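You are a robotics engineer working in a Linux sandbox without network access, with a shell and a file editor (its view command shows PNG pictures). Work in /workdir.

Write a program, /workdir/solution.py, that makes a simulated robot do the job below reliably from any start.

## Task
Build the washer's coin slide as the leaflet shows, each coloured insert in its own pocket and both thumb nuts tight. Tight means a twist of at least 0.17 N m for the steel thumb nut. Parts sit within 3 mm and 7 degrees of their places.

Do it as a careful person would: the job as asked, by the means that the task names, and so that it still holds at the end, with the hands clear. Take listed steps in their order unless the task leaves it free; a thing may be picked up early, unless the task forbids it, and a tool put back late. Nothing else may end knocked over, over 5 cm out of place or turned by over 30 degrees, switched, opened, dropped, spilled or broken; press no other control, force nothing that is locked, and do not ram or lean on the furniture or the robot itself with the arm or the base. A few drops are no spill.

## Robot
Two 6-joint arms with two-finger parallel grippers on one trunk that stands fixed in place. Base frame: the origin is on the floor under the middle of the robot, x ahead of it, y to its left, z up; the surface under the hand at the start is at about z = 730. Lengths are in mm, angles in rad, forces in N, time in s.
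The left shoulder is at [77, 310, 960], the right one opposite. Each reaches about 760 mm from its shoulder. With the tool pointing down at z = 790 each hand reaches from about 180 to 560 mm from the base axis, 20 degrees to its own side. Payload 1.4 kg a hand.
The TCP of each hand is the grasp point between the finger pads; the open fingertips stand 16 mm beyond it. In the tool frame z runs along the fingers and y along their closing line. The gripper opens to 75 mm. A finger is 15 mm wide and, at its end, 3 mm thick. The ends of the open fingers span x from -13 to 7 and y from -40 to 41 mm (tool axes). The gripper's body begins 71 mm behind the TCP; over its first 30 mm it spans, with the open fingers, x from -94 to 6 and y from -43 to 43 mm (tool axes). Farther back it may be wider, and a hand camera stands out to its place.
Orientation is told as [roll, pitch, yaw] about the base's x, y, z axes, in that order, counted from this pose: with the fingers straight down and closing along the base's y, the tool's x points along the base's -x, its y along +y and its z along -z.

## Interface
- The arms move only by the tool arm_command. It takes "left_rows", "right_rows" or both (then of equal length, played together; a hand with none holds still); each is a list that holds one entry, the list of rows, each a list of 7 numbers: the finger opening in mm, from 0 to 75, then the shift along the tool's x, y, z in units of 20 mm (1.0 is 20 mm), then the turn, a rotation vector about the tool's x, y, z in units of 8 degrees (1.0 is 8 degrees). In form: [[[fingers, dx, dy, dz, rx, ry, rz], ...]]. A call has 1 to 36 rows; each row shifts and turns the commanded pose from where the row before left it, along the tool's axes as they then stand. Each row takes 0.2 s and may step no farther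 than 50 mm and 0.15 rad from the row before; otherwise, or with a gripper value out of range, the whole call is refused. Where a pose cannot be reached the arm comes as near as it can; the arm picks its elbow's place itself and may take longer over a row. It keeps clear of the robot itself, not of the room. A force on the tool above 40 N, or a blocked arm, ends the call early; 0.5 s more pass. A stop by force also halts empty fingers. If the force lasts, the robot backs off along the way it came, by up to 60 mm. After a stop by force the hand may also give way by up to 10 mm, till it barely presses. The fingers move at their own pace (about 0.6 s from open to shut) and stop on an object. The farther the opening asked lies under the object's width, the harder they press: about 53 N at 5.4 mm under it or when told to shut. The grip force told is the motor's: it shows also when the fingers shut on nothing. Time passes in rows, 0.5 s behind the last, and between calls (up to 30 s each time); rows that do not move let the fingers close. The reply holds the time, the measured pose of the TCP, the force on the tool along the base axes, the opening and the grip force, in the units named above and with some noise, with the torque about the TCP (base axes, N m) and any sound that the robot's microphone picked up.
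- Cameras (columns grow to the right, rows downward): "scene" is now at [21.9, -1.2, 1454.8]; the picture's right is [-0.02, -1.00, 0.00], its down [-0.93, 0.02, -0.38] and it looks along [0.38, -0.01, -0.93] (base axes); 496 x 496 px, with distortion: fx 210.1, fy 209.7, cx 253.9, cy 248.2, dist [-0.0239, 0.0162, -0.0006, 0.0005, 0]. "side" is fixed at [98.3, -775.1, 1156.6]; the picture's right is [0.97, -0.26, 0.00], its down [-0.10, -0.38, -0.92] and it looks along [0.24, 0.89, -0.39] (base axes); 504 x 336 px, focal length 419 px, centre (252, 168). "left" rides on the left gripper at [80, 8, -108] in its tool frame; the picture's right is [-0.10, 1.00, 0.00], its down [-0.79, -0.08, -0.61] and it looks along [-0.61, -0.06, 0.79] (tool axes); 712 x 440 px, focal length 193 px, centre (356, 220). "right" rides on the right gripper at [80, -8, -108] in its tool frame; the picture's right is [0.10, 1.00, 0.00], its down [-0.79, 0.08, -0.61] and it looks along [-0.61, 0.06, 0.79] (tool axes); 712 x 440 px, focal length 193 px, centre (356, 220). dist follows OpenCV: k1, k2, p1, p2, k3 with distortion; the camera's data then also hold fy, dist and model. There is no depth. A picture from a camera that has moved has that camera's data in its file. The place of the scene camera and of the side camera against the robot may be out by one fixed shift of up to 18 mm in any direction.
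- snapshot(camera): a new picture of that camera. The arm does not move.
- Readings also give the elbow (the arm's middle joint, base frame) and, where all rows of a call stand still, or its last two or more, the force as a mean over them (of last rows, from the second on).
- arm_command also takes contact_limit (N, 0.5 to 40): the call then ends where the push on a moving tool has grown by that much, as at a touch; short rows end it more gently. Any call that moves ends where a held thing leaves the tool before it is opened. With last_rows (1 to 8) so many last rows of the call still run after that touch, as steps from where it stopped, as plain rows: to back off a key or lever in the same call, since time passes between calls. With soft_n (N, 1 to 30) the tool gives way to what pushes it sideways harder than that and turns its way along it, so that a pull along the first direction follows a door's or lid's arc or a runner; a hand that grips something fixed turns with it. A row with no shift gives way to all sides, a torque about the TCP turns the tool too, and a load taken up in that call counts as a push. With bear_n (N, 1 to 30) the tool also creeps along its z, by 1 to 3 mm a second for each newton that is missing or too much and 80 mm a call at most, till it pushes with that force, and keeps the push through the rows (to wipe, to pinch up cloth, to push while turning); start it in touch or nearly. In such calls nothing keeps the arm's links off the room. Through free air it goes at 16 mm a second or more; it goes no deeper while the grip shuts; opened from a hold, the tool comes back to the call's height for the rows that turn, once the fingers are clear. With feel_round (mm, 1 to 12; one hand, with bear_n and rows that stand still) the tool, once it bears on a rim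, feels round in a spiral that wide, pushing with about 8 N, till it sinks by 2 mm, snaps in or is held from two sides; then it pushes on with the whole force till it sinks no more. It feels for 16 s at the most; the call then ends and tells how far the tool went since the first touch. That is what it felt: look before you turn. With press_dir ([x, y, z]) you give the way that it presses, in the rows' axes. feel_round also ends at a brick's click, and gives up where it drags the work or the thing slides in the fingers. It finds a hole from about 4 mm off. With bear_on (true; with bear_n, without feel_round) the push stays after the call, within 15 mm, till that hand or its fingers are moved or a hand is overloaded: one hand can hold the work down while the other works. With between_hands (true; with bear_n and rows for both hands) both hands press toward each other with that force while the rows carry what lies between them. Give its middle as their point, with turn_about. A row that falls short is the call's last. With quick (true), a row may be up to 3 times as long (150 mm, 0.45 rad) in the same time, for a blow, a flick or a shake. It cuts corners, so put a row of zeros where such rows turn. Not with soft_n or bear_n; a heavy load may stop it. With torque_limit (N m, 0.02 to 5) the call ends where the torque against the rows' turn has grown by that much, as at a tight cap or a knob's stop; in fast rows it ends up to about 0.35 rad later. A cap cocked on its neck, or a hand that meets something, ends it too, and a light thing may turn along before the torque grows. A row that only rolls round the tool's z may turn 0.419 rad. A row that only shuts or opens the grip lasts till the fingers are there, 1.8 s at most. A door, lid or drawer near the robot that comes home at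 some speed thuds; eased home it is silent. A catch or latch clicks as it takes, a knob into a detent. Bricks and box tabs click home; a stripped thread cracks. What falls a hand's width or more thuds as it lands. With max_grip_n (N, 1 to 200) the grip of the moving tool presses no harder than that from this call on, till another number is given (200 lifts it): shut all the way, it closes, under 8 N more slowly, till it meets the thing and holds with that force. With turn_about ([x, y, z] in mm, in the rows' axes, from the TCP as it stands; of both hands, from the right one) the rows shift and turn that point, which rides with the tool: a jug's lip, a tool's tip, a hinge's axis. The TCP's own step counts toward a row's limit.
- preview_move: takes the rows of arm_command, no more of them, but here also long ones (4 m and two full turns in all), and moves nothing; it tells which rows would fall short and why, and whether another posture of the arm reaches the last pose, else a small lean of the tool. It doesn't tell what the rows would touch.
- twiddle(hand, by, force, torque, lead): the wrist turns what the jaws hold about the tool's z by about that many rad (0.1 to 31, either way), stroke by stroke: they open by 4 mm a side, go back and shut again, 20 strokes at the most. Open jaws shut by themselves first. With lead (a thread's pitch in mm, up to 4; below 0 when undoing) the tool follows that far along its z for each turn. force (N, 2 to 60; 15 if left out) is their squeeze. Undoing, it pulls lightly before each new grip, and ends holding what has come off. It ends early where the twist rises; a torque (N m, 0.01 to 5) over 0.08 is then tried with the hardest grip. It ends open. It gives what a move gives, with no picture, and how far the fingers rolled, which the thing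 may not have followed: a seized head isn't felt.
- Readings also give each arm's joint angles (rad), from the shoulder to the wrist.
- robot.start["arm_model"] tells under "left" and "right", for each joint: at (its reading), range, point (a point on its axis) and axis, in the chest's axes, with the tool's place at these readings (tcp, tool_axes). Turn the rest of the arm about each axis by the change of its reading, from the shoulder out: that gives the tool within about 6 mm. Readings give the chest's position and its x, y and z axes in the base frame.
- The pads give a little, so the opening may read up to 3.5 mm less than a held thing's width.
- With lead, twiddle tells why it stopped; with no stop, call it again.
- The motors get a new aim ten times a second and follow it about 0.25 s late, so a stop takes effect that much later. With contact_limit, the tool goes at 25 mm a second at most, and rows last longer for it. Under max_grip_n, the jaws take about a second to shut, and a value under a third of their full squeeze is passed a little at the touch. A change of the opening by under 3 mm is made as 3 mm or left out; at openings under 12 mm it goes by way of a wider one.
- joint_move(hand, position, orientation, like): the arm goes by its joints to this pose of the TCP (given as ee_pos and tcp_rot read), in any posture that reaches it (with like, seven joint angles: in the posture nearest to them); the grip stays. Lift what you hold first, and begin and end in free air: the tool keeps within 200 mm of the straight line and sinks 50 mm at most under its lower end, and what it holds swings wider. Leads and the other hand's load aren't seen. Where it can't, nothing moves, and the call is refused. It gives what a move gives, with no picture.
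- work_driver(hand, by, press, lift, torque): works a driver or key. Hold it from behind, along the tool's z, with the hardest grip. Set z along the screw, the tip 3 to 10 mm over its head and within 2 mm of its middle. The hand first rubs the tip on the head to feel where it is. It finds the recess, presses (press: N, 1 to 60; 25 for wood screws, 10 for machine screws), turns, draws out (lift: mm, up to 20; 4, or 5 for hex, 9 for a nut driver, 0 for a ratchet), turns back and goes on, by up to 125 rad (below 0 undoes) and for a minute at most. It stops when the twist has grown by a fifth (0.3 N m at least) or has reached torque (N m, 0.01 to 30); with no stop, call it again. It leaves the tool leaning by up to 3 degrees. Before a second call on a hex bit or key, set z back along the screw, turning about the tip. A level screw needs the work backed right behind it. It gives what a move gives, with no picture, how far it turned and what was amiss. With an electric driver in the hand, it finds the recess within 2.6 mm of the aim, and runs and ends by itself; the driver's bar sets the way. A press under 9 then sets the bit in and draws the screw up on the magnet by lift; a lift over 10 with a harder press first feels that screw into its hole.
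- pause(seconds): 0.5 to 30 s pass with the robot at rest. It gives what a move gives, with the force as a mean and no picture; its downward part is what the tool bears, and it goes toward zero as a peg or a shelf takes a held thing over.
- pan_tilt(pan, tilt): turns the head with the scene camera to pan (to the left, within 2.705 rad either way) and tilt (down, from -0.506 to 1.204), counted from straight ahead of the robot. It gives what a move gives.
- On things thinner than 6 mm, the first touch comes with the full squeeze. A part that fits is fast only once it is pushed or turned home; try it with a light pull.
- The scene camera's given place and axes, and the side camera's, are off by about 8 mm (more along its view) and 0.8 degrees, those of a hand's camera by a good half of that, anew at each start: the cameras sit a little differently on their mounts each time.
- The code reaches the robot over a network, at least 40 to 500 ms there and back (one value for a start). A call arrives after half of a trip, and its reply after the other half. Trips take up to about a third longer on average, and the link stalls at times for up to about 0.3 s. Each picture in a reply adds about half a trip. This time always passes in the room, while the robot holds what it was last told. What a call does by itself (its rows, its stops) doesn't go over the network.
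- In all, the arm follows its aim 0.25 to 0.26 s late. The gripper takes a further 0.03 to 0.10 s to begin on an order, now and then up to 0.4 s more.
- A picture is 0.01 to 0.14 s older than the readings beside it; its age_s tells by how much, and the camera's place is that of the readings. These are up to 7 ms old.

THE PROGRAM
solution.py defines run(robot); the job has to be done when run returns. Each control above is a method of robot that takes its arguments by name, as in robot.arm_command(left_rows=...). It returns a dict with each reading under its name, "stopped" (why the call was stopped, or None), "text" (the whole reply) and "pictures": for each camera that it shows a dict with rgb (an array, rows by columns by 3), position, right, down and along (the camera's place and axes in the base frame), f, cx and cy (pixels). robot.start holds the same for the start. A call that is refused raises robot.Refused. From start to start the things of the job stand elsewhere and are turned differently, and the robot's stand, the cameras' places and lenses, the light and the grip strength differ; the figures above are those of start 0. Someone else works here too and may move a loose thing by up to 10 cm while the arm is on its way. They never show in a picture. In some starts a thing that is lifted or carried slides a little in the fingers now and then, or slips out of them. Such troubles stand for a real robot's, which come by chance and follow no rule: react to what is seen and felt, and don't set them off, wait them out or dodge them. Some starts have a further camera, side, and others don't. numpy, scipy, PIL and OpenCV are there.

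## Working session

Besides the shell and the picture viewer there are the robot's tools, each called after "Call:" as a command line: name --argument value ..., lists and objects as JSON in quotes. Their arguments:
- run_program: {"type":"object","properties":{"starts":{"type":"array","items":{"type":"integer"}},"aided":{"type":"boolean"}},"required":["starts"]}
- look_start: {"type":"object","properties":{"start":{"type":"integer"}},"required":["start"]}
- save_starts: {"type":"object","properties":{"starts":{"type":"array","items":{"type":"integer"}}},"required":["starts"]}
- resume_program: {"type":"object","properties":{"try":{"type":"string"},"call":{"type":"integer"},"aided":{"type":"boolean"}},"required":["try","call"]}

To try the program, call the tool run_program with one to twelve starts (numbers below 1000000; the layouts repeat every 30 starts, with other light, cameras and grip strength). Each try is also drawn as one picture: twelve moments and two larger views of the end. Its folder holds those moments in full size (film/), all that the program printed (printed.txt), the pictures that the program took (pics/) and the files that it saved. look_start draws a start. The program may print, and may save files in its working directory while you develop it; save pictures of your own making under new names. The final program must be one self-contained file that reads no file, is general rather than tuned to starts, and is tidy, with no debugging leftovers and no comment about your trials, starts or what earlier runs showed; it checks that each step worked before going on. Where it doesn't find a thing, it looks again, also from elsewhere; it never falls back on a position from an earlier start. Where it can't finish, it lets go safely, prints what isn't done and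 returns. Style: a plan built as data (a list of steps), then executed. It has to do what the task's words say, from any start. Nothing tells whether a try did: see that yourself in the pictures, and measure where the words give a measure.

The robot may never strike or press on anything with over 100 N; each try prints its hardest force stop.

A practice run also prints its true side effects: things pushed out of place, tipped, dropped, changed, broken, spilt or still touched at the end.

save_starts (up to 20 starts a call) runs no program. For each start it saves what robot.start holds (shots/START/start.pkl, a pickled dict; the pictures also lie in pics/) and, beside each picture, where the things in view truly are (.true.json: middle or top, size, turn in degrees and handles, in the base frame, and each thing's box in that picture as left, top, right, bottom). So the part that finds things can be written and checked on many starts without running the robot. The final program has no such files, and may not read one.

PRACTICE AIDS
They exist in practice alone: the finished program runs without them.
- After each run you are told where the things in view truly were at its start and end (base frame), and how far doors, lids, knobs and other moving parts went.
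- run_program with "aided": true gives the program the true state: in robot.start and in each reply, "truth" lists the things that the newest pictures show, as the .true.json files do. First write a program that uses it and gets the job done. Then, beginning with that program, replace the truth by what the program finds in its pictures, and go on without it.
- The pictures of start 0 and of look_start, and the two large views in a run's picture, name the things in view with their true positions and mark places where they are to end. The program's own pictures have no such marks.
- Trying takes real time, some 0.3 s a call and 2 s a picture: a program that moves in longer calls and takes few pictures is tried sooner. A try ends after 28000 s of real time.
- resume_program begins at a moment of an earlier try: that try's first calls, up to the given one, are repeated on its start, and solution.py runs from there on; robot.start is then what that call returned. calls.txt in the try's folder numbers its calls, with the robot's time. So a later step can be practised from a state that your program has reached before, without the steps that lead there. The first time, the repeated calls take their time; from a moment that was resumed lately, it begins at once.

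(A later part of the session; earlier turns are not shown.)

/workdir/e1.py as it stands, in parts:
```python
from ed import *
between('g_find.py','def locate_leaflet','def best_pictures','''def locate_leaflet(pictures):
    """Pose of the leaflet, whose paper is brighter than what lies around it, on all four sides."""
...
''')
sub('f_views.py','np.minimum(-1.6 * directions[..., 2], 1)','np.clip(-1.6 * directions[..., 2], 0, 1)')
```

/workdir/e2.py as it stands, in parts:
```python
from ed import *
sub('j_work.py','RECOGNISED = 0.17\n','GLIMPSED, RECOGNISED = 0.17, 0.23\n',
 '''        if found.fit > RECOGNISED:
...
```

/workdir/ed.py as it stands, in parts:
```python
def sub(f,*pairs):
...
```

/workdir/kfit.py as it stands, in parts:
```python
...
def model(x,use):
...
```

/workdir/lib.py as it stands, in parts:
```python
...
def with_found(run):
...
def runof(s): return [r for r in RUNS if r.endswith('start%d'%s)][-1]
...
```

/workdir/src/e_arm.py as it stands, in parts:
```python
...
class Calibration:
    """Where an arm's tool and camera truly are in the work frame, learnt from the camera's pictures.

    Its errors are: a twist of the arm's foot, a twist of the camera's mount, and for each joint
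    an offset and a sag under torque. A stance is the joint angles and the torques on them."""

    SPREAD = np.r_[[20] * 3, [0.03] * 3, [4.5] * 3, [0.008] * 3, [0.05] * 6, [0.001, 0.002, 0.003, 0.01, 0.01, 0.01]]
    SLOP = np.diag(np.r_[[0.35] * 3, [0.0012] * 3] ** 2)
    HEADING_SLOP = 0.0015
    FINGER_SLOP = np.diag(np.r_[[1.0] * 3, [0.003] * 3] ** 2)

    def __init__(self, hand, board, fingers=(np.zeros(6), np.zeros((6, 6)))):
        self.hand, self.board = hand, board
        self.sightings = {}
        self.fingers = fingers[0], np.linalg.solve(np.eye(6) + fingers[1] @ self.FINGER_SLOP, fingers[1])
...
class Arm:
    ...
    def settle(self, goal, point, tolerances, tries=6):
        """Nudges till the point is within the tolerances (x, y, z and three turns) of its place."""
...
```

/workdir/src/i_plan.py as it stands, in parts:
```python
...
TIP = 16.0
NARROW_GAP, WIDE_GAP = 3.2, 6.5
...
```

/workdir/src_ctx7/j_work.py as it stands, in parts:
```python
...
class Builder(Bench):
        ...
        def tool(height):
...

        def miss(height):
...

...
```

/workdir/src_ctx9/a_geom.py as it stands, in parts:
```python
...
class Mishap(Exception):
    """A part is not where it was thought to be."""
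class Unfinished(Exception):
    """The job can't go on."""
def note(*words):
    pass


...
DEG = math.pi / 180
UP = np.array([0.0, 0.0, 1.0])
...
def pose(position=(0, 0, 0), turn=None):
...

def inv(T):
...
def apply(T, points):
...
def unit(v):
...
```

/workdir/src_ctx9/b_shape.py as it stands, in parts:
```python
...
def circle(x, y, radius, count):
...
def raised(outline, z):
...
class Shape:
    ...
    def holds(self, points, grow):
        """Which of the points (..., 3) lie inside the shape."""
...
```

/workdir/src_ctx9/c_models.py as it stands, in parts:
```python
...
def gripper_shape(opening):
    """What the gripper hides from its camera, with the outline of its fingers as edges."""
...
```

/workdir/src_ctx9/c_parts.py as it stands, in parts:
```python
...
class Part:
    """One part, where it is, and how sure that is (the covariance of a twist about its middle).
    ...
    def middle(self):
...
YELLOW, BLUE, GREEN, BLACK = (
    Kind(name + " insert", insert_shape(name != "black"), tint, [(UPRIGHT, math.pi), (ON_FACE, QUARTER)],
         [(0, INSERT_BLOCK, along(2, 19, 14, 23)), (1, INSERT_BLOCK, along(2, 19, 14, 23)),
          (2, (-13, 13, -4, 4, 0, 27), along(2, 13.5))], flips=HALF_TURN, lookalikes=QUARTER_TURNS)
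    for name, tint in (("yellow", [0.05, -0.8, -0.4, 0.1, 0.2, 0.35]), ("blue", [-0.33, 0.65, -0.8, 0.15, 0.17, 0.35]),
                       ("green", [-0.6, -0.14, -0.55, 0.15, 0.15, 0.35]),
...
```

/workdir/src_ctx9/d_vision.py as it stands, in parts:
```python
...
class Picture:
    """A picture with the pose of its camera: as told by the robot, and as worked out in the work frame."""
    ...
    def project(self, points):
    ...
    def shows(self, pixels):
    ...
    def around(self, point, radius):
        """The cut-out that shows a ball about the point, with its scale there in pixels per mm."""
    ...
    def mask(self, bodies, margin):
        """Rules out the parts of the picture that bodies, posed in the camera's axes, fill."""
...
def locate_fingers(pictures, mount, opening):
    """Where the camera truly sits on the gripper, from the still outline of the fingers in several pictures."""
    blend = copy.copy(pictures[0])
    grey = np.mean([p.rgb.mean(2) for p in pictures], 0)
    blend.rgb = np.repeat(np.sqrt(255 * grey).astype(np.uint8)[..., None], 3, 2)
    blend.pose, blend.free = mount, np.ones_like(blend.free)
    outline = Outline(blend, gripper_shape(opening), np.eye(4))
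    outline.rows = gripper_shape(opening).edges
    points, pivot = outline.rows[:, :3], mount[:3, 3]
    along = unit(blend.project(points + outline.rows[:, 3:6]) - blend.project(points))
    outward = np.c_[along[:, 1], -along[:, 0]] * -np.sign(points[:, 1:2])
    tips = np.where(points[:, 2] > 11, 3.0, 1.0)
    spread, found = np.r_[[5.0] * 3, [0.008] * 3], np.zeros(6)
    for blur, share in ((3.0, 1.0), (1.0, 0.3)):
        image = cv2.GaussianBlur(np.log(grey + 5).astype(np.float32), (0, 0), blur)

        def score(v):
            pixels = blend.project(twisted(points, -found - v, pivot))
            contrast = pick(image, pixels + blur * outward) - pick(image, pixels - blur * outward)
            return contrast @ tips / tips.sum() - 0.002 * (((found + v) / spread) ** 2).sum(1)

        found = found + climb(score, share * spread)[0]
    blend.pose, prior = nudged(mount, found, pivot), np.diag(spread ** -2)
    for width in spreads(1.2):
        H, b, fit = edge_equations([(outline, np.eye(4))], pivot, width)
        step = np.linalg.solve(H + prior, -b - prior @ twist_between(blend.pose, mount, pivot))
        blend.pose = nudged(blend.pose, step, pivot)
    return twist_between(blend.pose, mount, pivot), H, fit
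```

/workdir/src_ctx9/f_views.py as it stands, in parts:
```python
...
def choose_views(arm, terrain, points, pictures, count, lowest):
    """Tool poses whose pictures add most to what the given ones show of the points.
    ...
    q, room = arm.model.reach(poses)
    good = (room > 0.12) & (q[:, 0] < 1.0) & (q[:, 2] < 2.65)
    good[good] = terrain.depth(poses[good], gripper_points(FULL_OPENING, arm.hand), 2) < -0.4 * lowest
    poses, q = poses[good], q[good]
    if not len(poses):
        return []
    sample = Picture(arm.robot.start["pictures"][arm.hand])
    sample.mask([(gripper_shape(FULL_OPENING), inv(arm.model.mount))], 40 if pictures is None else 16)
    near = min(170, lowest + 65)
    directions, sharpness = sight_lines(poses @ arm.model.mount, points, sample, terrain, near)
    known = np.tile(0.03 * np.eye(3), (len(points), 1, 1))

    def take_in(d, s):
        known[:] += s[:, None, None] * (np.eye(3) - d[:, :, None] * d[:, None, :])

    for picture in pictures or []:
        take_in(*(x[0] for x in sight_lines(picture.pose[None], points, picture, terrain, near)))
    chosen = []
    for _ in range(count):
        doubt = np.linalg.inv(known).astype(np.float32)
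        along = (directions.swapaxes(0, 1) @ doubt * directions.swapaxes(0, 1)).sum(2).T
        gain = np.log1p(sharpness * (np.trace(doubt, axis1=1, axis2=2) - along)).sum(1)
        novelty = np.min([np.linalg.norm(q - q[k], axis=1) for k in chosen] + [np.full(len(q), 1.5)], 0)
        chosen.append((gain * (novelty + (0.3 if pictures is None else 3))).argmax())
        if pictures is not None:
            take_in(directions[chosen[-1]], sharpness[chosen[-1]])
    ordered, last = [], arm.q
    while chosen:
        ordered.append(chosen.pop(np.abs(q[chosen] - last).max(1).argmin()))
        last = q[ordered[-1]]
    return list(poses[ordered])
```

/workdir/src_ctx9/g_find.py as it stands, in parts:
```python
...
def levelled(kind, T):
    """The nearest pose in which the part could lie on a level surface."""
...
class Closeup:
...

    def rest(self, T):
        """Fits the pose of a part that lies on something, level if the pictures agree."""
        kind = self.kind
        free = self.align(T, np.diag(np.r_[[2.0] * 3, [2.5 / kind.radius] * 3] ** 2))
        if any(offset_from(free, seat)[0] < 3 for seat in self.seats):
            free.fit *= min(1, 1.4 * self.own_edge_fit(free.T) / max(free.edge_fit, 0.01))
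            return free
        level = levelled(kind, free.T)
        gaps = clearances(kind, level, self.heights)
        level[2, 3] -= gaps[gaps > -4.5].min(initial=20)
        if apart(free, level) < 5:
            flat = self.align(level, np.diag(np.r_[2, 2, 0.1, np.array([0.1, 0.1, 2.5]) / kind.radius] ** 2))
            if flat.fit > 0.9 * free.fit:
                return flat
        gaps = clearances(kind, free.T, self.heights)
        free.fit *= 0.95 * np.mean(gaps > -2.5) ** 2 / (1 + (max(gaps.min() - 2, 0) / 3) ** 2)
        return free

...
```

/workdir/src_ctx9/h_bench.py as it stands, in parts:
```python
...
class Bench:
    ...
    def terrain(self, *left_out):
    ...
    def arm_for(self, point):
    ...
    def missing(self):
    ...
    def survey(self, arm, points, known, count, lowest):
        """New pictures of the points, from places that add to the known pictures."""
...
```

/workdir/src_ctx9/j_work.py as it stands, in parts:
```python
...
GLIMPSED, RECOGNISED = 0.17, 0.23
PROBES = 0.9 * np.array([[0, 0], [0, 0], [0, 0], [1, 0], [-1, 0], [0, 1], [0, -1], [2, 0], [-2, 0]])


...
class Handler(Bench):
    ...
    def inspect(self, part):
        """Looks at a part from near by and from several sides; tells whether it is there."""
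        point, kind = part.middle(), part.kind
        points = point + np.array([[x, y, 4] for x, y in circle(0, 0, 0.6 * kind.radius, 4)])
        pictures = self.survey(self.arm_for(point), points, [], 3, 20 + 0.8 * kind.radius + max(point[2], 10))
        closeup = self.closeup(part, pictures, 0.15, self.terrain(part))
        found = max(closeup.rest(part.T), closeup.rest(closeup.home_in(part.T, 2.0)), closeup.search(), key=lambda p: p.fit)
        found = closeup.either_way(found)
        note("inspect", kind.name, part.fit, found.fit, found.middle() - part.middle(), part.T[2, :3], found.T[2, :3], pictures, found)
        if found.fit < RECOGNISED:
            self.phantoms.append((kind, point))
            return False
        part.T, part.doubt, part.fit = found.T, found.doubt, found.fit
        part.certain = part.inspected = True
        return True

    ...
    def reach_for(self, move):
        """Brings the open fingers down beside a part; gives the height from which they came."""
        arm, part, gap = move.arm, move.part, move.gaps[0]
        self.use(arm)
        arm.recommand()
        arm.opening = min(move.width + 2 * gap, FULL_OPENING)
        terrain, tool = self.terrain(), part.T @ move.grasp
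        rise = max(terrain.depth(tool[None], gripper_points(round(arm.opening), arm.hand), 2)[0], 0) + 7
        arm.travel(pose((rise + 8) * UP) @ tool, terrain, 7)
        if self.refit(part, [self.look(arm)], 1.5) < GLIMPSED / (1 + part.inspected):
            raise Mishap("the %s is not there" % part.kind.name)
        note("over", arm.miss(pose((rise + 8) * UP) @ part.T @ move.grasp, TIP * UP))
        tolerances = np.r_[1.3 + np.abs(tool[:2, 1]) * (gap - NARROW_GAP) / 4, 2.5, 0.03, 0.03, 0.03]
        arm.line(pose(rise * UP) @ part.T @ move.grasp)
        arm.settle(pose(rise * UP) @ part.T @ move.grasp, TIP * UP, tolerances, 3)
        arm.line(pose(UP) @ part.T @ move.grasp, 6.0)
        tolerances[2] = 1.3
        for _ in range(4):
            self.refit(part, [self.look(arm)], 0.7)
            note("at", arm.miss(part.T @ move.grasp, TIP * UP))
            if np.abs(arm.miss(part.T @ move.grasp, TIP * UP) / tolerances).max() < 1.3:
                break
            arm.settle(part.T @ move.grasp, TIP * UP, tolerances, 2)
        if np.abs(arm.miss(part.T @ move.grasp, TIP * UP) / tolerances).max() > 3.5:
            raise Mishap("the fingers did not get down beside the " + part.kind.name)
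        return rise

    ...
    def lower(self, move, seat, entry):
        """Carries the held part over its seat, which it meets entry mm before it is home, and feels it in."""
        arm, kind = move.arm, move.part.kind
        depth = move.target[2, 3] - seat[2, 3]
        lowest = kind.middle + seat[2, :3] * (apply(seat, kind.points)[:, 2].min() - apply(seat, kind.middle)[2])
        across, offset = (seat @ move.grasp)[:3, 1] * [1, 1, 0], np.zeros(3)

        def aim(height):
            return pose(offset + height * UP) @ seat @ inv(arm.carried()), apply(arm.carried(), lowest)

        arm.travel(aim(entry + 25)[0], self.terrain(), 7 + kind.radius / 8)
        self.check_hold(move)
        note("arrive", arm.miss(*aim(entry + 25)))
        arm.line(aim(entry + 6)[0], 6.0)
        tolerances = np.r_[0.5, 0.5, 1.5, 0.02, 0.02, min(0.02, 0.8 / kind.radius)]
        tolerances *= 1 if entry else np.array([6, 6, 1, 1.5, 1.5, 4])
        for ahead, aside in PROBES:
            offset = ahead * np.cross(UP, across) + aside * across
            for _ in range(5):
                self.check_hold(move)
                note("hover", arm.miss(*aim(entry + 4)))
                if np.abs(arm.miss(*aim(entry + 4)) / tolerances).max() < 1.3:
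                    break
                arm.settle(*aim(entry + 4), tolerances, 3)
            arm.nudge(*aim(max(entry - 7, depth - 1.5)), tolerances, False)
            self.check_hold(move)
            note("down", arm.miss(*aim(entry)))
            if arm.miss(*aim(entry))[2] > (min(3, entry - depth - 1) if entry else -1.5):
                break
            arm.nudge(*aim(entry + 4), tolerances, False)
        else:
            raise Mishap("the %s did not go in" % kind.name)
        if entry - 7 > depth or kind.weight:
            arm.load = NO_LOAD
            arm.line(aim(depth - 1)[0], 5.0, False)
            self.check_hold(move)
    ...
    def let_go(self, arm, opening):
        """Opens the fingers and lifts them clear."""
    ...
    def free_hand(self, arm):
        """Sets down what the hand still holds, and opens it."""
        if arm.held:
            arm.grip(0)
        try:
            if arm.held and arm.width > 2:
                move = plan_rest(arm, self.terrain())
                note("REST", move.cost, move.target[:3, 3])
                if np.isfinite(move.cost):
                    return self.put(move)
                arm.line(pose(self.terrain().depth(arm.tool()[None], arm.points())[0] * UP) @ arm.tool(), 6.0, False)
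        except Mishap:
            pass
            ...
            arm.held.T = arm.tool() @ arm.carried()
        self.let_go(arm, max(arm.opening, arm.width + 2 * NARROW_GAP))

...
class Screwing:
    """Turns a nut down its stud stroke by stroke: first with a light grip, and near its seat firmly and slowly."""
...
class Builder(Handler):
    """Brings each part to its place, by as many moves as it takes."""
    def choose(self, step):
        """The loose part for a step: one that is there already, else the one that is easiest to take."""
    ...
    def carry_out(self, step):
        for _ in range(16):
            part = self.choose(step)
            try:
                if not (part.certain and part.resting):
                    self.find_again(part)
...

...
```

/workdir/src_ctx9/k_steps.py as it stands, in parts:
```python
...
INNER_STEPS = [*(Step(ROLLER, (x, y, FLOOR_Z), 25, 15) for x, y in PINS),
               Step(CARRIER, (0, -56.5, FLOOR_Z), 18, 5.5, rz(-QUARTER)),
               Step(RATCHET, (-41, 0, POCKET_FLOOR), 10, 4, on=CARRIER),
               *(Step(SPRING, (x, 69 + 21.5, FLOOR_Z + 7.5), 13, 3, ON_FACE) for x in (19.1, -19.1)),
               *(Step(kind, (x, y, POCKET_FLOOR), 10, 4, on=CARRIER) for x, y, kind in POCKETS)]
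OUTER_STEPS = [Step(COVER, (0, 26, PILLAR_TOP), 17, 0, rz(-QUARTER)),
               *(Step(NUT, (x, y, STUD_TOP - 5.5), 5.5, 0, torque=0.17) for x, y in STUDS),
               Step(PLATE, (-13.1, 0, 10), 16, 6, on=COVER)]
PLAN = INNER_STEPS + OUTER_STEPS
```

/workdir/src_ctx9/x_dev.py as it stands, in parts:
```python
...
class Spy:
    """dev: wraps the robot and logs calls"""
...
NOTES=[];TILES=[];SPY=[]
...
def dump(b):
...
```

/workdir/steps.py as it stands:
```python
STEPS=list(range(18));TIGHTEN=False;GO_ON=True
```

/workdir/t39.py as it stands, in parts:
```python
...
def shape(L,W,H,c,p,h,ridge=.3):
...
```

```bash
cd /workdir && cat > e5.py <<'EOF'
from ed import *
sub('c_models.py','[0.03] * 3, [4.5] * 3, [0.008]','[0.03] * 3, 5, 4, 6, [0.008]')
sub('d_vision.py','np.r_[[5.0] * 3, [0.008] * 3], np.zeros(6)','np.r_[5.5, 4.5, 6.5, [0.008] * 3], np.zeros(6)')
# E
sub('j_work.py','''PROBES = 0.9 * np.array([[0, 0], [0, 0], [0, 0], [1, 0], [-1, 0], [0, 1], [0, -1], [2, 0], [-2, 0]])
''','''PROBES = [(0.4, 0), (1.1, 0), (1.9, 0), (0, 0), (1, 1), (1, -1), (-0.9, 0), (2.7, 0), (0, 1.5), (0, -1.5), (-1.8, 0)]
TIME_ALLOWED = 5000.0
''',
'''        across, offset = (seat @ move.grasp)[:3, 1] * [1, 1, 0], np.zeros(3)
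''','''        inward, offset = unit((arm.model.foot - seat[:3, 3]) * [1, 1, 0]), np.zeros(3)
''',
'''        for ahead, aside in PROBES:
            offset = ahead * np.cross(UP, across) + aside * across
''','''        for nearer, aside in PROBES:
            offset = nearer * inward + aside * np.cross(UP, inward)
''',
'''depth - 1.5)), tolerances, False)''','''depth - 1.5)), tolerances, False, 1.5)''',
'''if entry else -1.5):''','''if entry else -2.5):''',
# B
'''        arm.settle(pose(rise * UP) @ part.T @ move.grasp, TIP * UP, tolerances, 3)
''','''        arm.settle(pose(rise * UP) @ part.T @ move.grasp, TIP * UP, tolerances, 5)
        if abs(arm.miss(pose(rise * UP) @ part.T @ move.grasp, TIP * UP)[:3] @ tool[:3, 1]) > gap:
            raise Mishap("the fingers did not get over the " + part.kind.name)
''',
'''            note("at", arm.miss(part.T @ move.grasp, TIP * UP))
            if np.abs(arm.miss(part.T @ move.grasp, TIP * UP) / tolerances).max() < 1.3:
                break
''','''            miss = arm.miss(part.T @ move.grasp, TIP * UP)
            note("at", miss)
            if np.abs(miss / tolerances).max() < 1.3 or abs(miss[:3] @ tool[:3, 1]) > gap + 4:
                break
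''',
'''        self.let_go(arm, max(arm.opening, arm.width + 2 * NARROW_GAP))''','''        self.let_go(arm, arm.opening or arm.width + 2 * NARROW_GAP)''',
# C
'''            part = self.choose(step)
            try:
''','''            if max(arm.reply["t"] for arm in self.arms) > TIME_ALLOWED:
                break
            part = self.choose(step)
            try:
''')
sub('g_find.py','''    def rest(self, T):
''','''    def buried(self, T):
        points = apply(T, 0.7 * self.kind.points + 0.3 * self.kind.middle)
        return np.any([shape.holds(apply(inv(place), points), 0) for shape, place in self.others], 0).mean() > 0.65

    def rest(self, T):
''','''        level = levelled(kind, free.T)
''','''        if self.buried(free.T):
            return Part(kind, T, free.doubt)
        level = levelled(kind, free.T)
''')
sub('f_views.py','near = min(170, lowest + 65)','near = min(170, 1.6 * lowest)')
EOF
python e5.py; grep -n "black" runs/024_start28/notes.txt | cut -c1-220 | sed -n 1,60p
```

```text
12:54 found black insert 0.62 [-228 -298 14] [-0.00 0.00 1.00] T[0 0 -0.5] tilt0
13:54 found black insert 0.31 [-93 -292 4] [-0.00 1.00 -0.00] T[1 0 -0.1] tilt90
297:296 MOVE black insert left [-228 -298 14] True True 3.90 26.00 [-0.79 0.00 -0.61] [-0.79 0.00 -0.61]
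299:299 refit black insert 0.51 [-0.17 0.27 0.35] #124(0.67) T[1 -0 -0.9] tilt0
302:305 refit black insert 0.37 [-0.01 0.46 0.07] #125(0.51) T[-1 -1 0.1] tilt10
305:308 refit black insert -0.07 [0.03 -0.01 -0.02] #126(0.59) T[137 6 -9.9] tilt90
308:309 MISHAP the fingers missed the black insert
309:318 inspect black insert 0.62 0.07 [10 -11 -11] [-0.01 0.00 1.00] [0.01 0.99 0.11] #128(0.64) #129(0.46) #130(0.43) T[127 17 0.6] tilt90
310:326 searched [-262 -94 -432 -163] ['black insert']
311:333 inspect black insert 0.31 0.55 [-0.04 0.07 -0.07] [-0.00 1.00 -0.00] [0.00 1.00 -0.00] #137(0.65) #138(0.67) #139(0.77) T[1 0 -0.0] tilt90
312:333 MOVE black insert right [-93 -292 4] False True 6.94 26.00 [-0.00 -0.00 -1.00] [0.00 0.00 -1.00]
314:336 refit black insert 0.50 [0.56 -0.03 0.07] #140(0.68) T[0 0 -0.1] tilt90
317:342 refit black insert 0.41 [-0.10 0.01 -0.00] #141(0.68) T[0 0 -0.1] tilt90
332:354 refit black insert 0.62 [-1.05 -1.10 0.08] #146(0.61) T[0 -1 -0.1] tilt90
334:354 MOVE black insert left [-104 -76 4] True True 3.19 26.00 [0.52 -0.00 -0.86] [-0.87 0.00 -0.50]
336:358 refit black insert 0.67 [-0.27 -0.53 0.39] #147(0.58) T[1 -1 -0.5] tilt90
339:362 refit black insert 0.64 [0.06 0.49 0.24] #148(0.61) T[0 -1 -0.7] tilt90
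342:365 refit black insert 0.60 [-0.01 -0.34 0.27] #149(0.62) T[0 -1 -1.0] tilt90
361:379 refit black insert 0.43 [0.55 0.22 1.00] #155(0.61) T[1 -1 -0.5] tilt0
363:385 inspect black insert 0.43 0.49 [-0.14 -0.44 0.13] [0.00 -0.00 1.00] [0.00 -0.00 1.00] #157(0.76) #158(0.65) #159(0.70) T[1 -0 -0.6] tilt0
364:385 TIME black insert 1329 92
542:566 searched [-260 170 -410 380] ['black insert']
543:609 searched [-260 200 -560 540] ['black insert']
545:650 inspect black insert 0.17 0.12 [1.16 -2.41 3.66] [-0.14 -0.09 0.99] [-0.03 0.11 0.99] #276(0.73) #277(0.72) #278(0.66) T[-33 -12 7.0] tilt0
547:666 inspect black insert 0.28 0.20 [-1.58 0.30 -1.18] [-0.02 0.16 0.99] [0.00 -0.00 1.00] #286(0.63) #287(0.65) #288(0.70) T[57 -151 1.6] tilt0
549:676 MOVE black insert left [37 97 32] False False 0.18 12 [-0.06 0.07 -1.00] [-0.06 0.07 -1.00]
551:679 refit black insert 0.00 [0.00 0.00 0.00] #295(0.73) T[-17 -161 3.5] tilt0
552:679 MISHAP the black insert is not there
553:687 inspect black insert 0.39 0.36 [0 -11 -16] [0.00 0.00 1.00] [0.00 1.00 -0.00] #297(0.60) #298(0.64) #299(0.65) T[-17 -150 20.0] tilt0
554:687 MISHAP there is no way to take the black insert
555:695 inspect black insert 0.36 0.43 [-0.26 -3.21 -0.00] [0.00 1.00 -0.00] [0.00 1.00 0.00] #301(0.62) #302(0.65) #303(0.64) T[-17 -147 20.0] tilt0
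556:695 MISHAP there is no way to take the black insert
557:703 inspect black insert 0.43 0.08 [-13 3 22] [0.00 1.00 0.00] [0.46 -0.04 0.88] #305(0.65) #306(0.65) #307(0.67) T[-4 -149 -2.4] tilt0
558:713 searched [-97 171 -51 218] ['black insert']
560:746 MOVE black insert left [37 96 32] False False 0.26 12 [-0.22 -0.06 -0.97] [-0.22 -0.06 -0.97]
562:750 refit black insert 0.00 [0.00 0.00 0.00] #332(0.64) T[-17 -159 3.5] tilt0
563:750 MISHAP the black insert is not there
564:759 inspect black insert 0.34 0.25 [-0.08 0.03 1.10] [-0.00 0.00 1.00] [-1.00 0.02 0.00] #334(0.66) #335(0.67) #336(0.64) T[-17 -159 2.4] tilt0
565:759 MOVE black insert left [37 96 34] False False 1.69 22 [-0.21 -0.09 -0.97] [-0.21 -0.09 -0.97]
567:762 refit black insert 0.31 [-0.20 0.72 -0.00] #337(0.64) T[-17 -160 2.4] tilt0
570:765 refit black insert 0.39 [0.05 -0.20 0.01] #338(0.57) T[-17 -160 2.4] tilt0
574:768 MISHAP the black insert slipped
577:789 inspect black insert 0.30 0.34 [-0.12 -0.38 -0.07] [-0.00 -0.00 1.00] [0.00 0.00 1.00] #347(0.40) #348(0.40) #349(0.48) T[73 -153 3.6] tilt0
578:789 MOVE black insert left [-61 95 32] True True 1.65 8.00 [-0.38 0.00 -0.92] [-0.38 0.00 -0.92]
580:792 refit black insert 0.32 [-1.66 0.01 -0.12] #350(0.52) T[75 -153 3.7] tilt0
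583:796 refit black insert 0.55 [0.02 -0.19 0.06] #351(0.49) T[75 -152 3.7] tilt0
588:800 MISHAP the black insert slipped
590:814 MOVE black insert left [-40 56 36] True True 0.63 26.00 [-0.00 -0.00 -1.00] [-0.00 0.00 -1.00]
592:817 refit black insert 0.53 [3.32 2.09 -0.15] #359(0.30) T[30 -168 0.4] tilt0
595:820 refit black insert 0.54 [0.56 0.34 -0.13] #360(0.30) T[29 -168 0.6] tilt0
598:823 refit black insert 0.54 [0.13 0.70 -0.08] #361(0.30) T[29 -169 0.6] tilt0
601:826 refit black insert 0.52 [0.35 0.92 -0.05] #362(0.30) T[28 -170 0.7] tilt0
604:829 refit black insert 0.54 [0.25 -0.09 0.06] #363(0.30) T[28 -170 0.6] tilt0
606:831 MISHAP the fingers did not get down beside the black insert
607:840 inspect black insert 0.40 0.36 [-1.43 -2.80 -3.40] [-0.01 -0.01 1.00] [-0.01 0.00 1.00] #365(0.37) #366(0.37) #367(0.44) T[30 -167 4.0] tilt0
608:840 MOVE black insert left [-36 57 32] True True 1.13 26.00 [-0.00 0.01 -1.00] [-0.00 0.00 -1.00]
610:843 refit black insert 0.39 [-0.52 0.60 0.03] #368(0.31) T[30 -168 4.0] tilt0
613:849 refit black insert 0.38 [0.30 -0.36 -0.04] #369(0.31) T[30 -167 4.0] tilt0
616:852 refit black insert 0.42 [-0.29 -1.62 -0.12] #370(0.30) T[30 -166 4.2] tilt0
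619:855 refit black insert 0.38 [0.31 0.16 -0.02] #371(0.30) T[30 -166 4.2] tilt0Traceback (most recent call last):
  File "/workdir/e5.py", line 2, in <module>
    sub('c_models.py','[0.03] * 3, [4.5] * 3, [0.008]','[0.03] * 3, 5, 4, 6, [0.008]')
    ~~~^^^^^^^^^^^^^^^^^^^^^^^^^^^^^^^^^^^^^^^^^^^^^^^^^^^^^^^^^^^^^^^^^^^^^^^^^^^^^^^
  File "/workdir/ed.py", line 4, in sub
    assert s.count(a)==1,(f,s.count(a),a)
           ^^^^^^^^^^^^^
AssertionError: ('c_models.py', 0, '[0.03] * 3, [4.5] * 3, [0.008]')
```

```bash
cd /workdir && sed -i "s/^sub('c_models.py'/sub('e_arm.py'/" e5.py && python e5.py && cat > exp_a.py <<'EOF'

_run=run
def run(robot):
    import traceback
    robot=Spy(robot);SPY.append(robot);t0=time.process_time();t1=time.time();B=[]
    _explore,_carry,_choose=Builder.explore,Builder.carry_out,Builder.choose
    def explore(b):
        B.append(b);_explore(b);note('missing',[k.name for k in b.missing()],'leaflet',b.obstacles[0][1][:3,3])
        for p in b.parts: note('found',p.kind.name,p.fit,p.middle(),p.T[2,:3],[],p)
        if 'EXTRA' in globals(): EXTRA(b)
    def choose(b,s):
        if time.time()-t1>CAP or sum('MISHAP' in n for n in NOTES)>MAXMIS: raise Unfinished('dev cap')
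        return _choose(b,s)
    def carry(b,s):
        try: _carry(b,s)
        except Unfinished as e:
            note('UNFINISHED',e);raise
        note('TIME',s.kind.name,round(time.time()-t1),round(time.process_time()-t0),round(max(a.reply['t'] for a in b.arms)))
    Builder.explore,Builder.carry_out,Builder.choose=explore,carry,choose
    if not TIGHTEN: Screwing.tighten=lambda s,t:None
    for l in (INNER_STEPS,OUTER_STEPS): l[:]=[s for s in l if PLAN.index(s) in STEPS]
    _complete=Builder.complete;Builder.complete=lambda b,steps:steps and _complete(b,steps)
    try: _run(robot)
    except Exception: note(traceback.format_exc()[-1200:]);print(NOTES[-1][-300:])
    dump(B[0])
    print('cpu',round(time.process_time()-t0),'real',round(time.time()-t1),'mishaps',[n for n in NOTES if 'MISHAP' in n])
EOF
cat > t66.py <<'EOF'
from lib import *
# what do inspect views look like (scale, share in frame)
for s in (4,11,0):
    b=with_found(runof(s));st=pickle.load(open(f'shots/{s}/start.pkl','rb'))
    class R: start=st
    for a in b.arms: a.robot=R
    t=b.terrain()
    for p in b.parts:
        if 'insert' in p.kind.name and (p.T[2,2]<.9 or p.middle()[2]<6 or p.kind is BLACK):
            point,kind=p.middle(),p.kind;a=b.arm_for(point)
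            for rad,n,low in ((.6,4,20+.8*kind.radius+max(point[2],10)),(1.0,6,20+.8*kind.radius+point[2])):
                pts=point+raised(circle(0,0,rad*kind.radius,n),4)
                V=choose_views(a,t,pts,[],4,low);o=[]
                for T in V:
                    pic=Picture(st['pictures'][a.hand]);pic.mask([(gripper_shape(75),inv(a.model.mount))],2);pic.pose=T@a.model.mount
                    d=unit(point-pic.pose[:3,3])
                    o.append('%.1fpx %.2f az%4.0f el%2.0f'%(pic.around(point,20).scale,pic.shows(pic.project(apply(p.T,kind.points))).mean(),math.atan2(d[1],d[0])/DEG,-math.asin(d[2])/DEG))
                print(s,kind.name[:5],point.round(),'|'.join(o))
EOF
export OMP_NUM_THREADS=1 OPENBLAS_NUM_THREADS=1; python t66.py
```

```text
4 black [-98.  18.  14.] 1.6px 1.00 az -73 el47|2.0px 0.99 az-110 el53|2.2px 1.00 az  17 el34|2.2px 1.00 az  17 el34
4 black [-98.  18.  14.] 1.9px 1.00 az -89 el52|1.8px 1.00 az-131 el51|1.7px 1.00 az  14 el46|1.6px 1.00 az  47 el48
4 black [ 100. -382.   -6.] 2.2px 1.00 az   8 el42|1.7px 1.00 az  40 el33|1.6px 1.00 az -27 el37|1.7px 1.00 az -42 el32
4 black [ 100. -382.   -6.] 2.3px 1.00 az  -4 el34|2.3px 1.00 az  -4 el34|1.7px 1.00 az   4 el33|2.0px 1.00 az -37 el28
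11 blue  [ -28. -384.    3.] 2.4px 1.00 az   8 el35|3.2px 0.81 az  76 el54|3.1px 0.71 az -87 el53|3.1px 0.71 az -87 el53
11 blue  [ -28. -384.    3.] 3.2px 0.85 az -13 el47|2.2px 1.00 az -36 el37|2.2px 1.00 az-104 el36|1.8px 1.00 az  93 el32
11 black [ -94. -161.   13.] 3.2px 0.83 az  51 el47|3.2px 0.83 az  51 el47|3.0px 1.00 az 149 el44|3.0px 1.00 az 149 el44
11 black [ -94. -161.   13.] 2.7px 1.00 az  51 el40|2.7px 1.00 az  51 el40|2.8px 1.00 az 135 el44|2.8px 1.00 az 135 el44
11 black [  -2. -376.   -6.] 1.9px 1.00 az  76 el40|1.9px 1.00 az  76 el40|3.0px 0.46 az -83 el56|3.0px 0.55 az -48 el48
11 black [  -2. -376.   -6.] 3.2px 0.88 az -10 el46|2.2px 1.00 az-102 el36|2.1px 1.00 az -74 el36|1.8px 1.00 az  94 el31
0 blue  [ -93. -382.   -6.] 2.7px 0.81 az -81 el54|2.7px 0.81 az -81 el54|1.9px 1.00 az  70 el39|1.9px 1.00 az  70 el39
0 blue  [ -93. -382.   -6.] 3.1px 0.98 az -12 el44|2.1px 1.00 az -29 el36|2.1px 1.00 az -95 el36|1.7px 1.00 az  85 el31
0 yello [-244. -260.    3.] 1.2px 1.00 az   7 el80|1.1px 1.00 az  10 el56|1.3px 1.00 az -26 el55|1.1px 1.00 az  51 el61
0 yello [-244. -260.    3.] 1.7px 1.00 az  13 el79|2.1px 1.00 az 127 el59|2.1px 1.00 az 127 el59|1.3px 1.00 az -42 el64
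0 black [ -40. -341.   14.] 2.6px 1.00 az  33 el40|3.0px 0.97 az 122 el48|3.0px 0.97 az 122 el48|2.8px 1.00 az -61 el45
0 black [ -40. -341.   14.] 2.7px 1.00 az  52 el45|2.4px 1.00 az 132 el38|2.9px 1.00 az  -0 el39|2.1px 1.00 az -83 el37
0 black [ 140. -307.    3.] 1.7px 1.00 az  42 el33|2.0px 1.00 az  74 el36|2.7px 1.00 az -50 el46|2.7px 1.00 az -50 el46
0 black [ 140. -307.    3.] 1.8px 1.00 az  58 el33|2.7px 1.00 az   7 el36|3.1px 1.00 az -40 el45|3.2px 0.86 az -79 el56
```

```bash
cd /workdir && cat > e6.py <<'EOF'
from ed import *
sub('f_views.py','''        chosen.append((gain * (novelty + (0.3 if pictures is None else 3))).argmax())''',
'''        chosen.append((gain * (novelty + (0.3 if pictures is None else 3)) * (novelty > 0.2)).argmax())''')
sub('j_work.py','''        points = point + np.array([[x, y, 4] for x, y in circle(0, 0, 0.6 * kind.radius, 4)])
        pictures = self.survey(self.arm_for(point), points, [], 3, 20 + 0.8 * kind.radius + max(point[2], 10))
''','''        points = point + raised(circle(0, 0, 10 + 0.5 * kind.radius, 6), 4)
        pictures = self.survey(self.arm_for(point), points, [], 4, 20 + 0.8 * kind.radius + max(point[2], 0))
''')
EOF
python e6.py; cat > steps.py <<'EOF'
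STEPS=[];TIGHTEN=False;CAP=1500;MAXMIS=8
def EXTRA(b):
    for p in sorted(b.parts,key=lambda p:p.middle()[1]):
        if p.kind is BLACK or ('insert' in p.kind.name and (p.T[2,2]<.9 or p.middle()[2]<6)):
            point,kind=p.middle(),p.kind
            points = point + raised(circle(0, 0, 10 + 0.5 * kind.radius, 6), 4)
            for n,low in ((4,0),(3,8)):
                pictures = b.survey(b.arm_for(point), points, [], n, low+20 + 0.8 * kind.radius + max(point[2], 0))
                note('data',kind.name,pictures,p)
EOF
./mk.sh exp_a.py steps.py
```

```text
(no output)
```

Call:
run_program --starts '[30,34,41,16,54,58]' --aided true

```text
start 30: the program ran to its end; ended at 303 s after 113 calls; force stops 0; side effects: none; picture: runs/025_start30/film.png
truly, at the start (base frame, mm): coin carrier middle [294.0, 31.0, 765.0], turned -107.0 degrees; guide roller middle [592.0, 114.0, 749.0], turned 54.0 degrees; guide roller middle [355.0, 182.0, 749.0], turned -12.0 degrees; guide roller middle [570.0, 237.0, 749.0], turned 55.0 degrees; guide roller middle [483.0, 384.0, 739.0], turned 0.0 degrees; return spring middle [485.0, 254.0, 748.0], turned -21.0 degrees; return spring middle [629.0, 344.0, 738.0], turned 82.0 degrees; ratchet bar middle [271.0, -224.0, 750.0], turned -96.0 degrees; yellow coin insert middle [210.0, -187.0, 743.0], turned -35.0 degrees; black blank insert middle [587.0, -273.0, 743.0], turned -174.0 degrees; blue coin insert middle [348.0, -323.0, 734.0], turned 21.0 degrees; green coin insert middle [359.0, -240.0, 753.0], turned -178.0 degrees; black blank insert middle [405.0, -289.0, 753.0], turned 127.0 degrees; yellow coin insert middle [567.0, -145.0, 753.0], turned -13.0 degrees; chute cover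 middle [371.0, 311.0, 760.0], turned -67.0 degrees; price plate middle [329.0, -230.0, 761.0], turned -96.0 degrees
truly, at the end (base frame, mm): coin carrier middle [294.0, 31.0, 765.0], turned -107.0 degrees; guide roller middle [592.0, 114.0, 749.0], turned 54.0 degrees; guide roller middle [355.0, 182.0, 749.0], turned -12.0 degrees; guide roller middle [570.0, 237.0, 749.0], turned 55.0 degrees; guide roller middle [483.0, 384.0, 739.0], turned 0.0 degrees; return spring middle [485.0, 254.0, 748.0], turned -21.0 degrees; return spring middle [629.0, 344.0, 738.0], turned 82.0 degrees; ratchet bar middle [271.0, -224.0, 750.0], turned -96.0 degrees; yellow coin insert middle [210.0, -187.0, 743.0], turned -35.0 degrees; black blank insert middle [587.0, -273.0, 743.0], turned -174.0 degrees; blue coin insert middle [348.0, -323.0, 734.0], turned 21.0 degrees; green coin insert middle [359.0, -240.0, 753.0], turned -178.0 degrees; black blank insert middle [405.0, -289.0, 753.0], turned 127.0 degrees; yellow coin insert middle [567.0, -145.0, 753.0], turned -13.0 degrees; chute cover middle [371.0, 311.0, 760.0], turned -67.0 degrees; price plate middle [329.0, -230.0, 761.0], turned -96.0 degrees
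Not done: guide roller, guide roller, guide roller, guide roller, coin carrier, ratchet bar, return spring, return spring, black insert, yellow insert, blue insert, green insert, yellow insert, black insert, chute cover, thumb nut, thumb nut, price plate
cpu 42 real 390 mishaps []

start 34: the program ran to its end; ended at 219 s after 85 calls; force stops 0; side effects: none; picture: runs/025_start34/film.png
truly, at the start (base frame, mm): coin carrier middle [405.0, 32.0, 765.0], turned -88.0 degrees; guide roller middle [666.0, 55.0, 749.0], turned 51.0 degrees; guide roller middle [465.0, 51.0, 749.0], turned -79.0 degrees; guide roller middle [556.0, 355.0, 749.0], turned -146.0 degrees; guide roller middle [496.0, 254.0, 749.0], turned 82.0 degrees; return spring middle [643.0, 272.0, 748.0], turned 117.0 degrees; return spring middle [671.0, 343.0, 745.0], turned -3.0 degrees; ratchet bar middle [329.0, 81.0, 750.0], turned -25.0 degrees; yellow coin insert middle [356.0, -227.0, 753.0], turned 52.0 degrees; black blank insert middle [460.0, 81.0, 753.0], turned 7.0 degrees; blue coin insert middle [336.0, -181.0, 753.0], turned 135.0 degrees; green coin insert middle [495.0, -275.0, 753.0], turned 56.0 degrees; black blank insert middle [668.0, -312.0, 734.0], turned 1.0 degrees; yellow coin insert middle [418.0, -230.0, 753.0], turned 61.0 degrees; chute cover middle [407.0, 362.0, 754.0], turned 67.0 degrees; price plate middle [445.0, -227.0, 761.0], turned -88.0 degrees
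truly, at the end (base frame, mm): coin carrier middle [405.0, 32.0, 765.0], turned -88.0 degrees; guide roller middle [666.0, 55.0, 749.0], turned 51.0 degrees; guide roller middle [465.0, 51.0, 749.0], turned -79.0 degrees; guide roller middle [556.0, 355.0, 749.0], turned -146.0 degrees; guide roller middle [496.0, 254.0, 749.0], turned 82.0 degrees; return spring middle [643.0, 272.0, 748.0], turned 117.0 degrees; return spring middle [671.0, 343.0, 745.0], turned -3.0 degrees; ratchet bar middle [329.0, 81.0, 750.0], turned -25.0 degrees; yellow coin insert middle [356.0, -227.0, 753.0], turned 52.0 degrees; black blank insert middle [460.0, 81.0, 753.0], turned 7.0 degrees; blue coin insert middle [336.0, -181.0, 753.0], turned 135.0 degrees; green coin insert middle [495.0, -275.0, 753.0], turned 56.0 degrees; black blank insert middle [668.0, -312.0, 734.0], turned 1.0 degrees; yellow coin insert middle [418.0, -230.0, 753.0], turned 61.0 degrees; chute cover middle [407.0, 362.0, 754.0], turned 67.0 degrees; price plate middle [445.0, -227.0, 761.0], turned -88.0 degrees
Not done: guide roller, guide roller, guide roller, guide roller, coin carrier, ratchet bar, return spring, return spring, black insert, yellow insert, blue insert, green insert, yellow insert, black insert, chute cover, thumb nut, thumb nut, price plate
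cpu 60 real 330 mishaps []

start 41: the program ran to its end; ended at 247 s after 98 calls; force stops 0; side effects: none; picture: runs/025_start41/film.png
truly, at the start (base frame, mm): coin carrier middle [322.0, 30.0, 762.0], turned -91.0 degrees; guide roller middle [616.0, 212.0, 749.0], turned -135.0 degrees; guide roller middle [481.0, 408.0, 739.0], turned 6.0 degrees; guide roller middle [519.0, 331.0, 749.0], turned 28.0 degrees; guide roller middle [626.0, 390.0, 739.0], turned 30.0 degrees; return spring middle [418.0, 289.0, 748.0], turned 17.0 degrees; return spring middle [599.0, 322.0, 748.0], turned -61.0 degrees; ratchet bar middle [279.0, -249.0, 736.0], turned -106.0 degrees; yellow coin insert middle [616.0, -66.0, 753.0], turned 36.0 degrees; black blank insert middle [431.0, -85.0, 753.0], turned 74.0 degrees; blue coin insert middle [505.0, -305.0, 743.0], turned 90.0 degrees; green coin insert middle [438.0, -144.0, 753.0], turned -23.0 degrees; black blank insert middle [531.0, -296.0, 734.0], turned 170.0 degrees; yellow coin insert middle [435.0, -186.0, 753.0], turned 118.0 degrees; chute cover middle [346.0, 213.0, 761.0], turned -2.0 degrees; price plate middle [408.0, -215.0, 761.0], turned -88.0 degrees
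truly, at the end (base frame, mm): coin carrier middle [322.0, 30.0, 762.0], turned -91.0 degrees; guide roller middle [616.0, 212.0, 749.0], turned -135.0 degrees; guide roller middle [481.0, 408.0, 739.0], turned 6.0 degrees; guide roller middle [519.0, 331.0, 749.0], turned 28.0 degrees; guide roller middle [626.0, 390.0, 739.0], turned 30.0 degrees; return spring middle [418.0, 289.0, 748.0], turned 17.0 degrees; return spring middle [599.0, 322.0, 748.0], turned -61.0 degrees; ratchet bar middle [279.0, -249.0, 736.0], turned -106.0 degrees; yellow coin insert middle [616.0, -66.0, 753.0], turned 36.0 degrees; black blank insert middle [431.0, -85.0, 753.0], turned 74.0 degrees; blue coin insert middle [505.0, -305.0, 743.0], turned 90.0 degrees; green coin insert middle [438.0, -144.0, 753.0], turned -23.0 degrees; black blank insert middle [531.0, -296.0, 734.0], turned 170.0 degrees; yellow coin insert middle [435.0, -186.0, 753.0], turned 118.0 degrees; chute cover middle [346.0, 213.0, 761.0], turned -2.0 degrees; price plate middle [408.0, -215.0, 761.0], turned -88.0 degrees
Not done: guide roller, guide roller, guide roller, guide roller, coin carrier, ratchet bar, return spring, return spring, black insert, yellow insert, blue insert, green insert, yellow insert, black insert, chute cover, thumb nut, thumb nut, price plate
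cpu 52 real 339 mishaps []

start 16: the program ran to its end; ended at 204 s after 83 calls; force stops 0; side effects: none; picture: runs/025_start16/film.png
truly, at the start (base frame, mm): coin carrier middle [409.0, 87.0, 765.0], turned 70.0 degrees; guide roller middle [298.0, 242.0, 739.0], turned 86.0 degrees; guide roller middle [645.0, 292.0, 749.0], turned -66.0 degrees; guide roller middle [591.0, 279.0, 749.0], turned 76.0 degrees; guide roller middle [468.0, 399.0, 749.0], turned 130.0 degrees; return spring middle [523.0, 426.0, 738.0], turned -17.0 degrees; return spring middle [574.0, 344.0, 748.0], turned -66.0 degrees; ratchet bar middle [319.0, -159.0, 750.0], turned 18.0 degrees; yellow coin insert middle [359.0, -109.0, 753.0], turned -148.0 degrees; black blank insert middle [641.0, -173.0, 753.0], turned -84.0 degrees; blue coin insert middle [648.0, 99.0, 753.0], turned 51.0 degrees; green coin insert middle [399.0, -122.0, 753.0], turned -114.0 degrees; black blank insert middle [459.0, -280.0, 743.0], turned 97.0 degrees; yellow coin insert middle [452.0, -59.0, 753.0], turned 126.0 degrees; chute cover middle [405.0, 301.0, 761.0], turned -92.0 degrees; price plate middle [418.0, -181.0, 761.0], turned -92.0 degrees
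truly, at the end (base frame, mm): coin carrier middle [409.0, 87.0, 765.0], turned 70.0 degrees; guide roller middle [298.0, 242.0, 739.0], turned 86.0 degrees; guide roller middle [645.0, 292.0, 749.0], turned -66.0 degrees; guide roller middle [591.0, 279.0, 749.0], turned 76.0 degrees; guide roller middle [468.0, 399.0, 749.0], turned 130.0 degrees; return spring middle [523.0, 426.0, 738.0], turned -17.0 degrees; return spring middle [574.0, 344.0, 748.0], turned -66.0 degrees; ratchet bar middle [319.0, -159.0, 750.0], turned 18.0 degrees; yellow coin insert middle [359.0, -109.0, 753.0], turned -148.0 degrees; black blank insert middle [641.0, -173.0, 753.0], turned -84.0 degrees; blue coin insert middle [648.0, 99.0, 753.0], turned 51.0 degrees; green coin insert middle [399.0, -122.0, 753.0], turned -114.0 degrees; black blank insert middle [459.0, -280.0, 743.0], turned 97.0 degrees; yellow coin insert middle [452.0, -59.0, 753.0], turned 126.0 degrees; chute cover middle [405.0, 301.0, 761.0], turned -92.0 degrees; price plate middle [418.0, -181.0, 761.0], turned -92.0 degrees
Not done: guide roller, guide roller, guide roller, guide roller, coin carrier, ratchet bar, return spring, return spring, black insert, yellow insert, blue insert, green insert, yellow insert, black insert, chute cover, thumb nut, thumb nut, price plate
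cpu 43 real 287 mishaps []

start 54: the program ran to its end; ended at 261 s after 98 calls; force stops 0; side effects: none; picture: runs/025_start54/film.png
truly, at the start (base frame, mm): coin carrier middle [368.0, -37.0, 765.0], turned -91.0 degrees; guide roller middle [530.0, 126.0, 749.0], turned -4.0 degrees; guide roller middle [427.0, -13.0, 749.0], turned 153.0 degrees; guide roller middle [624.0, 122.0, 749.0], turned 20.0 degrees; guide roller middle [445.0, 319.0, 739.0], turned -4.0 degrees; return spring middle [570.0, 272.0, 748.0], turned 155.0 degrees; return spring middle [649.0, 229.0, 738.0], turned 85.0 degrees; ratchet bar middle [613.0, -169.0, 750.0], turned -86.0 degrees; yellow coin insert middle [428.0, -49.0, 753.0], turned -135.0 degrees; black blank insert middle [276.0, -163.0, 743.0], turned 142.0 degrees; blue coin insert middle [624.0, -13.0, 753.0], turned 28.0 degrees; green coin insert middle [276.0, -55.0, 743.0], turned -36.0 degrees; black blank insert middle [406.0, -398.0, 743.0], turned 1.0 degrees; yellow coin insert middle [318.0, -237.0, 753.0], turned -47.0 degrees; chute cover middle [378.0, 183.0, 761.0], turned -91.0 degrees; price plate middle [396.0, -298.0, 761.0], turned -91.0 degrees
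truly, at the end (base frame, mm): coin carrier middle [368.0, -37.0, 765.0], turned -91.0 degrees; guide roller middle [530.0, 126.0, 749.0], turned -4.0 degrees; guide roller middle [427.0, -13.0, 749.0], turned 153.0 degrees; guide roller middle [624.0, 122.0, 749.0], turned 20.0 degrees; guide roller middle [445.0, 319.0, 739.0], turned -4.0 degrees; return spring middle [570.0, 272.0, 748.0], turned 155.0 degrees; return spring middle [649.0, 229.0, 738.0], turned 85.0 degrees; ratchet bar middle [613.0, -169.0, 750.0], turned -86.0 degrees; yellow coin insert middle [428.0, -49.0, 753.0], turned -135.0 degrees; black blank insert middle [276.0, -163.0, 743.0], turned 142.0 degrees; blue coin insert middle [624.0, -13.0, 753.0], turned 28.0 degrees; green coin insert middle [276.0, -55.0, 743.0], turned -36.0 degrees; black blank insert middle [406.0, -398.0, 743.0], turned 1.0 degrees; yellow coin insert middle [318.0, -237.0, 753.0], turned -47.0 degrees; chute cover middle [378.0, 183.0, 761.0], turned -91.0 degrees; price plate middle [396.0, -298.0, 761.0], turned -91.0 degrees
Not done: guide roller, guide roller, guide roller, guide roller, coin carrier, ratchet bar, return spring, return spring, black insert, yellow insert, blue insert, green insert, yellow insert, black insert, chute cover, thumb nut, thumb nut, price plate
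cpu 47 real 341 mishaps []

start 58: the program ran to its end; ended at 226 s after 83 calls; force stops 0; side effects: none; picture: runs/025_start58/film.png
truly, at the start (base frame, mm): coin carrier middle [266.0, 124.0, 765.0], turned -90.0 degrees; guide roller middle [526.0, 48.0, 749.0], turned -57.0 degrees; guide roller middle [292.0, 445.0, 749.0], turned -2.0 degrees; guide roller middle [371.0, 349.0, 749.0], turned -57.0 degrees; guide roller middle [418.0, 289.0, 749.0], turned 80.0 degrees; return spring middle [512.0, 447.0, 748.0], turned 54.0 degrees; return spring middle [542.0, 381.0, 745.0], turned -167.0 degrees; ratchet bar middle [462.0, -223.0, 736.0], turned 25.0 degrees; yellow coin insert middle [252.0, -198.0, 753.0], turned 3.0 degrees; black blank insert middle [328.0, -137.0, 744.0], turned -90.0 degrees; blue coin insert middle [486.0, -42.0, 753.0], turned -70.0 degrees; green coin insert middle [524.0, -152.0, 753.0], turned -176.0 degrees; black blank insert middle [192.0, -144.0, 753.0], turned -44.0 degrees; yellow coin insert middle [261.0, -73.0, 753.0], turned 132.0 degrees; chute cover middle [259.0, 342.0, 761.0], turned -14.0 degrees; price plate middle [298.0, -136.0, 761.0], turned -90.0 degrees
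truly, at the end (base frame, mm): coin carrier middle [266.0, 124.0, 765.0], turned -90.0 degrees; guide roller middle [526.0, 48.0, 749.0], turned -57.0 degrees; guide roller middle [292.0, 445.0, 749.0], turned -2.0 degrees; guide roller middle [371.0, 349.0, 749.0], turned -57.0 degrees; guide roller middle [418.0, 289.0, 749.0], turned 80.0 degrees; return spring middle [512.0, 447.0, 748.0], turned 54.0 degrees; return spring middle [542.0, 381.0, 745.0], turned -167.0 degrees; ratchet bar middle [462.0, -223.0, 736.0], turned 25.0 degrees; yellow coin insert middle [252.0, -198.0, 753.0], turned 3.0 degrees; black blank insert middle [328.0, -137.0, 744.0], turned -90.0 degrees; blue coin insert middle [486.0, -42.0, 753.0], turned -70.0 degrees; green coin insert middle [524.0, -152.0, 753.0], turned -176.0 degrees; black blank insert middle [192.0, -144.0, 753.0], turned -44.0 degrees; yellow coin insert middle [261.0, -73.0, 753.0], turned 132.0 degrees; chute cover middle [259.0, 342.0, 761.0], turned -14.0 degrees; price plate middle [298.0, -136.0, 761.0], turned -90.0 degrees
Not done: guide roller, guide roller, guide roller, guide roller, coin carrier, ratchet bar, return spring, return spring, black insert, yellow insert, blue insert, green insert, yellow insert, black insert, chute cover, thumb nut, thumb nut, price plate
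cpu 63 real 348 mishaps []
```

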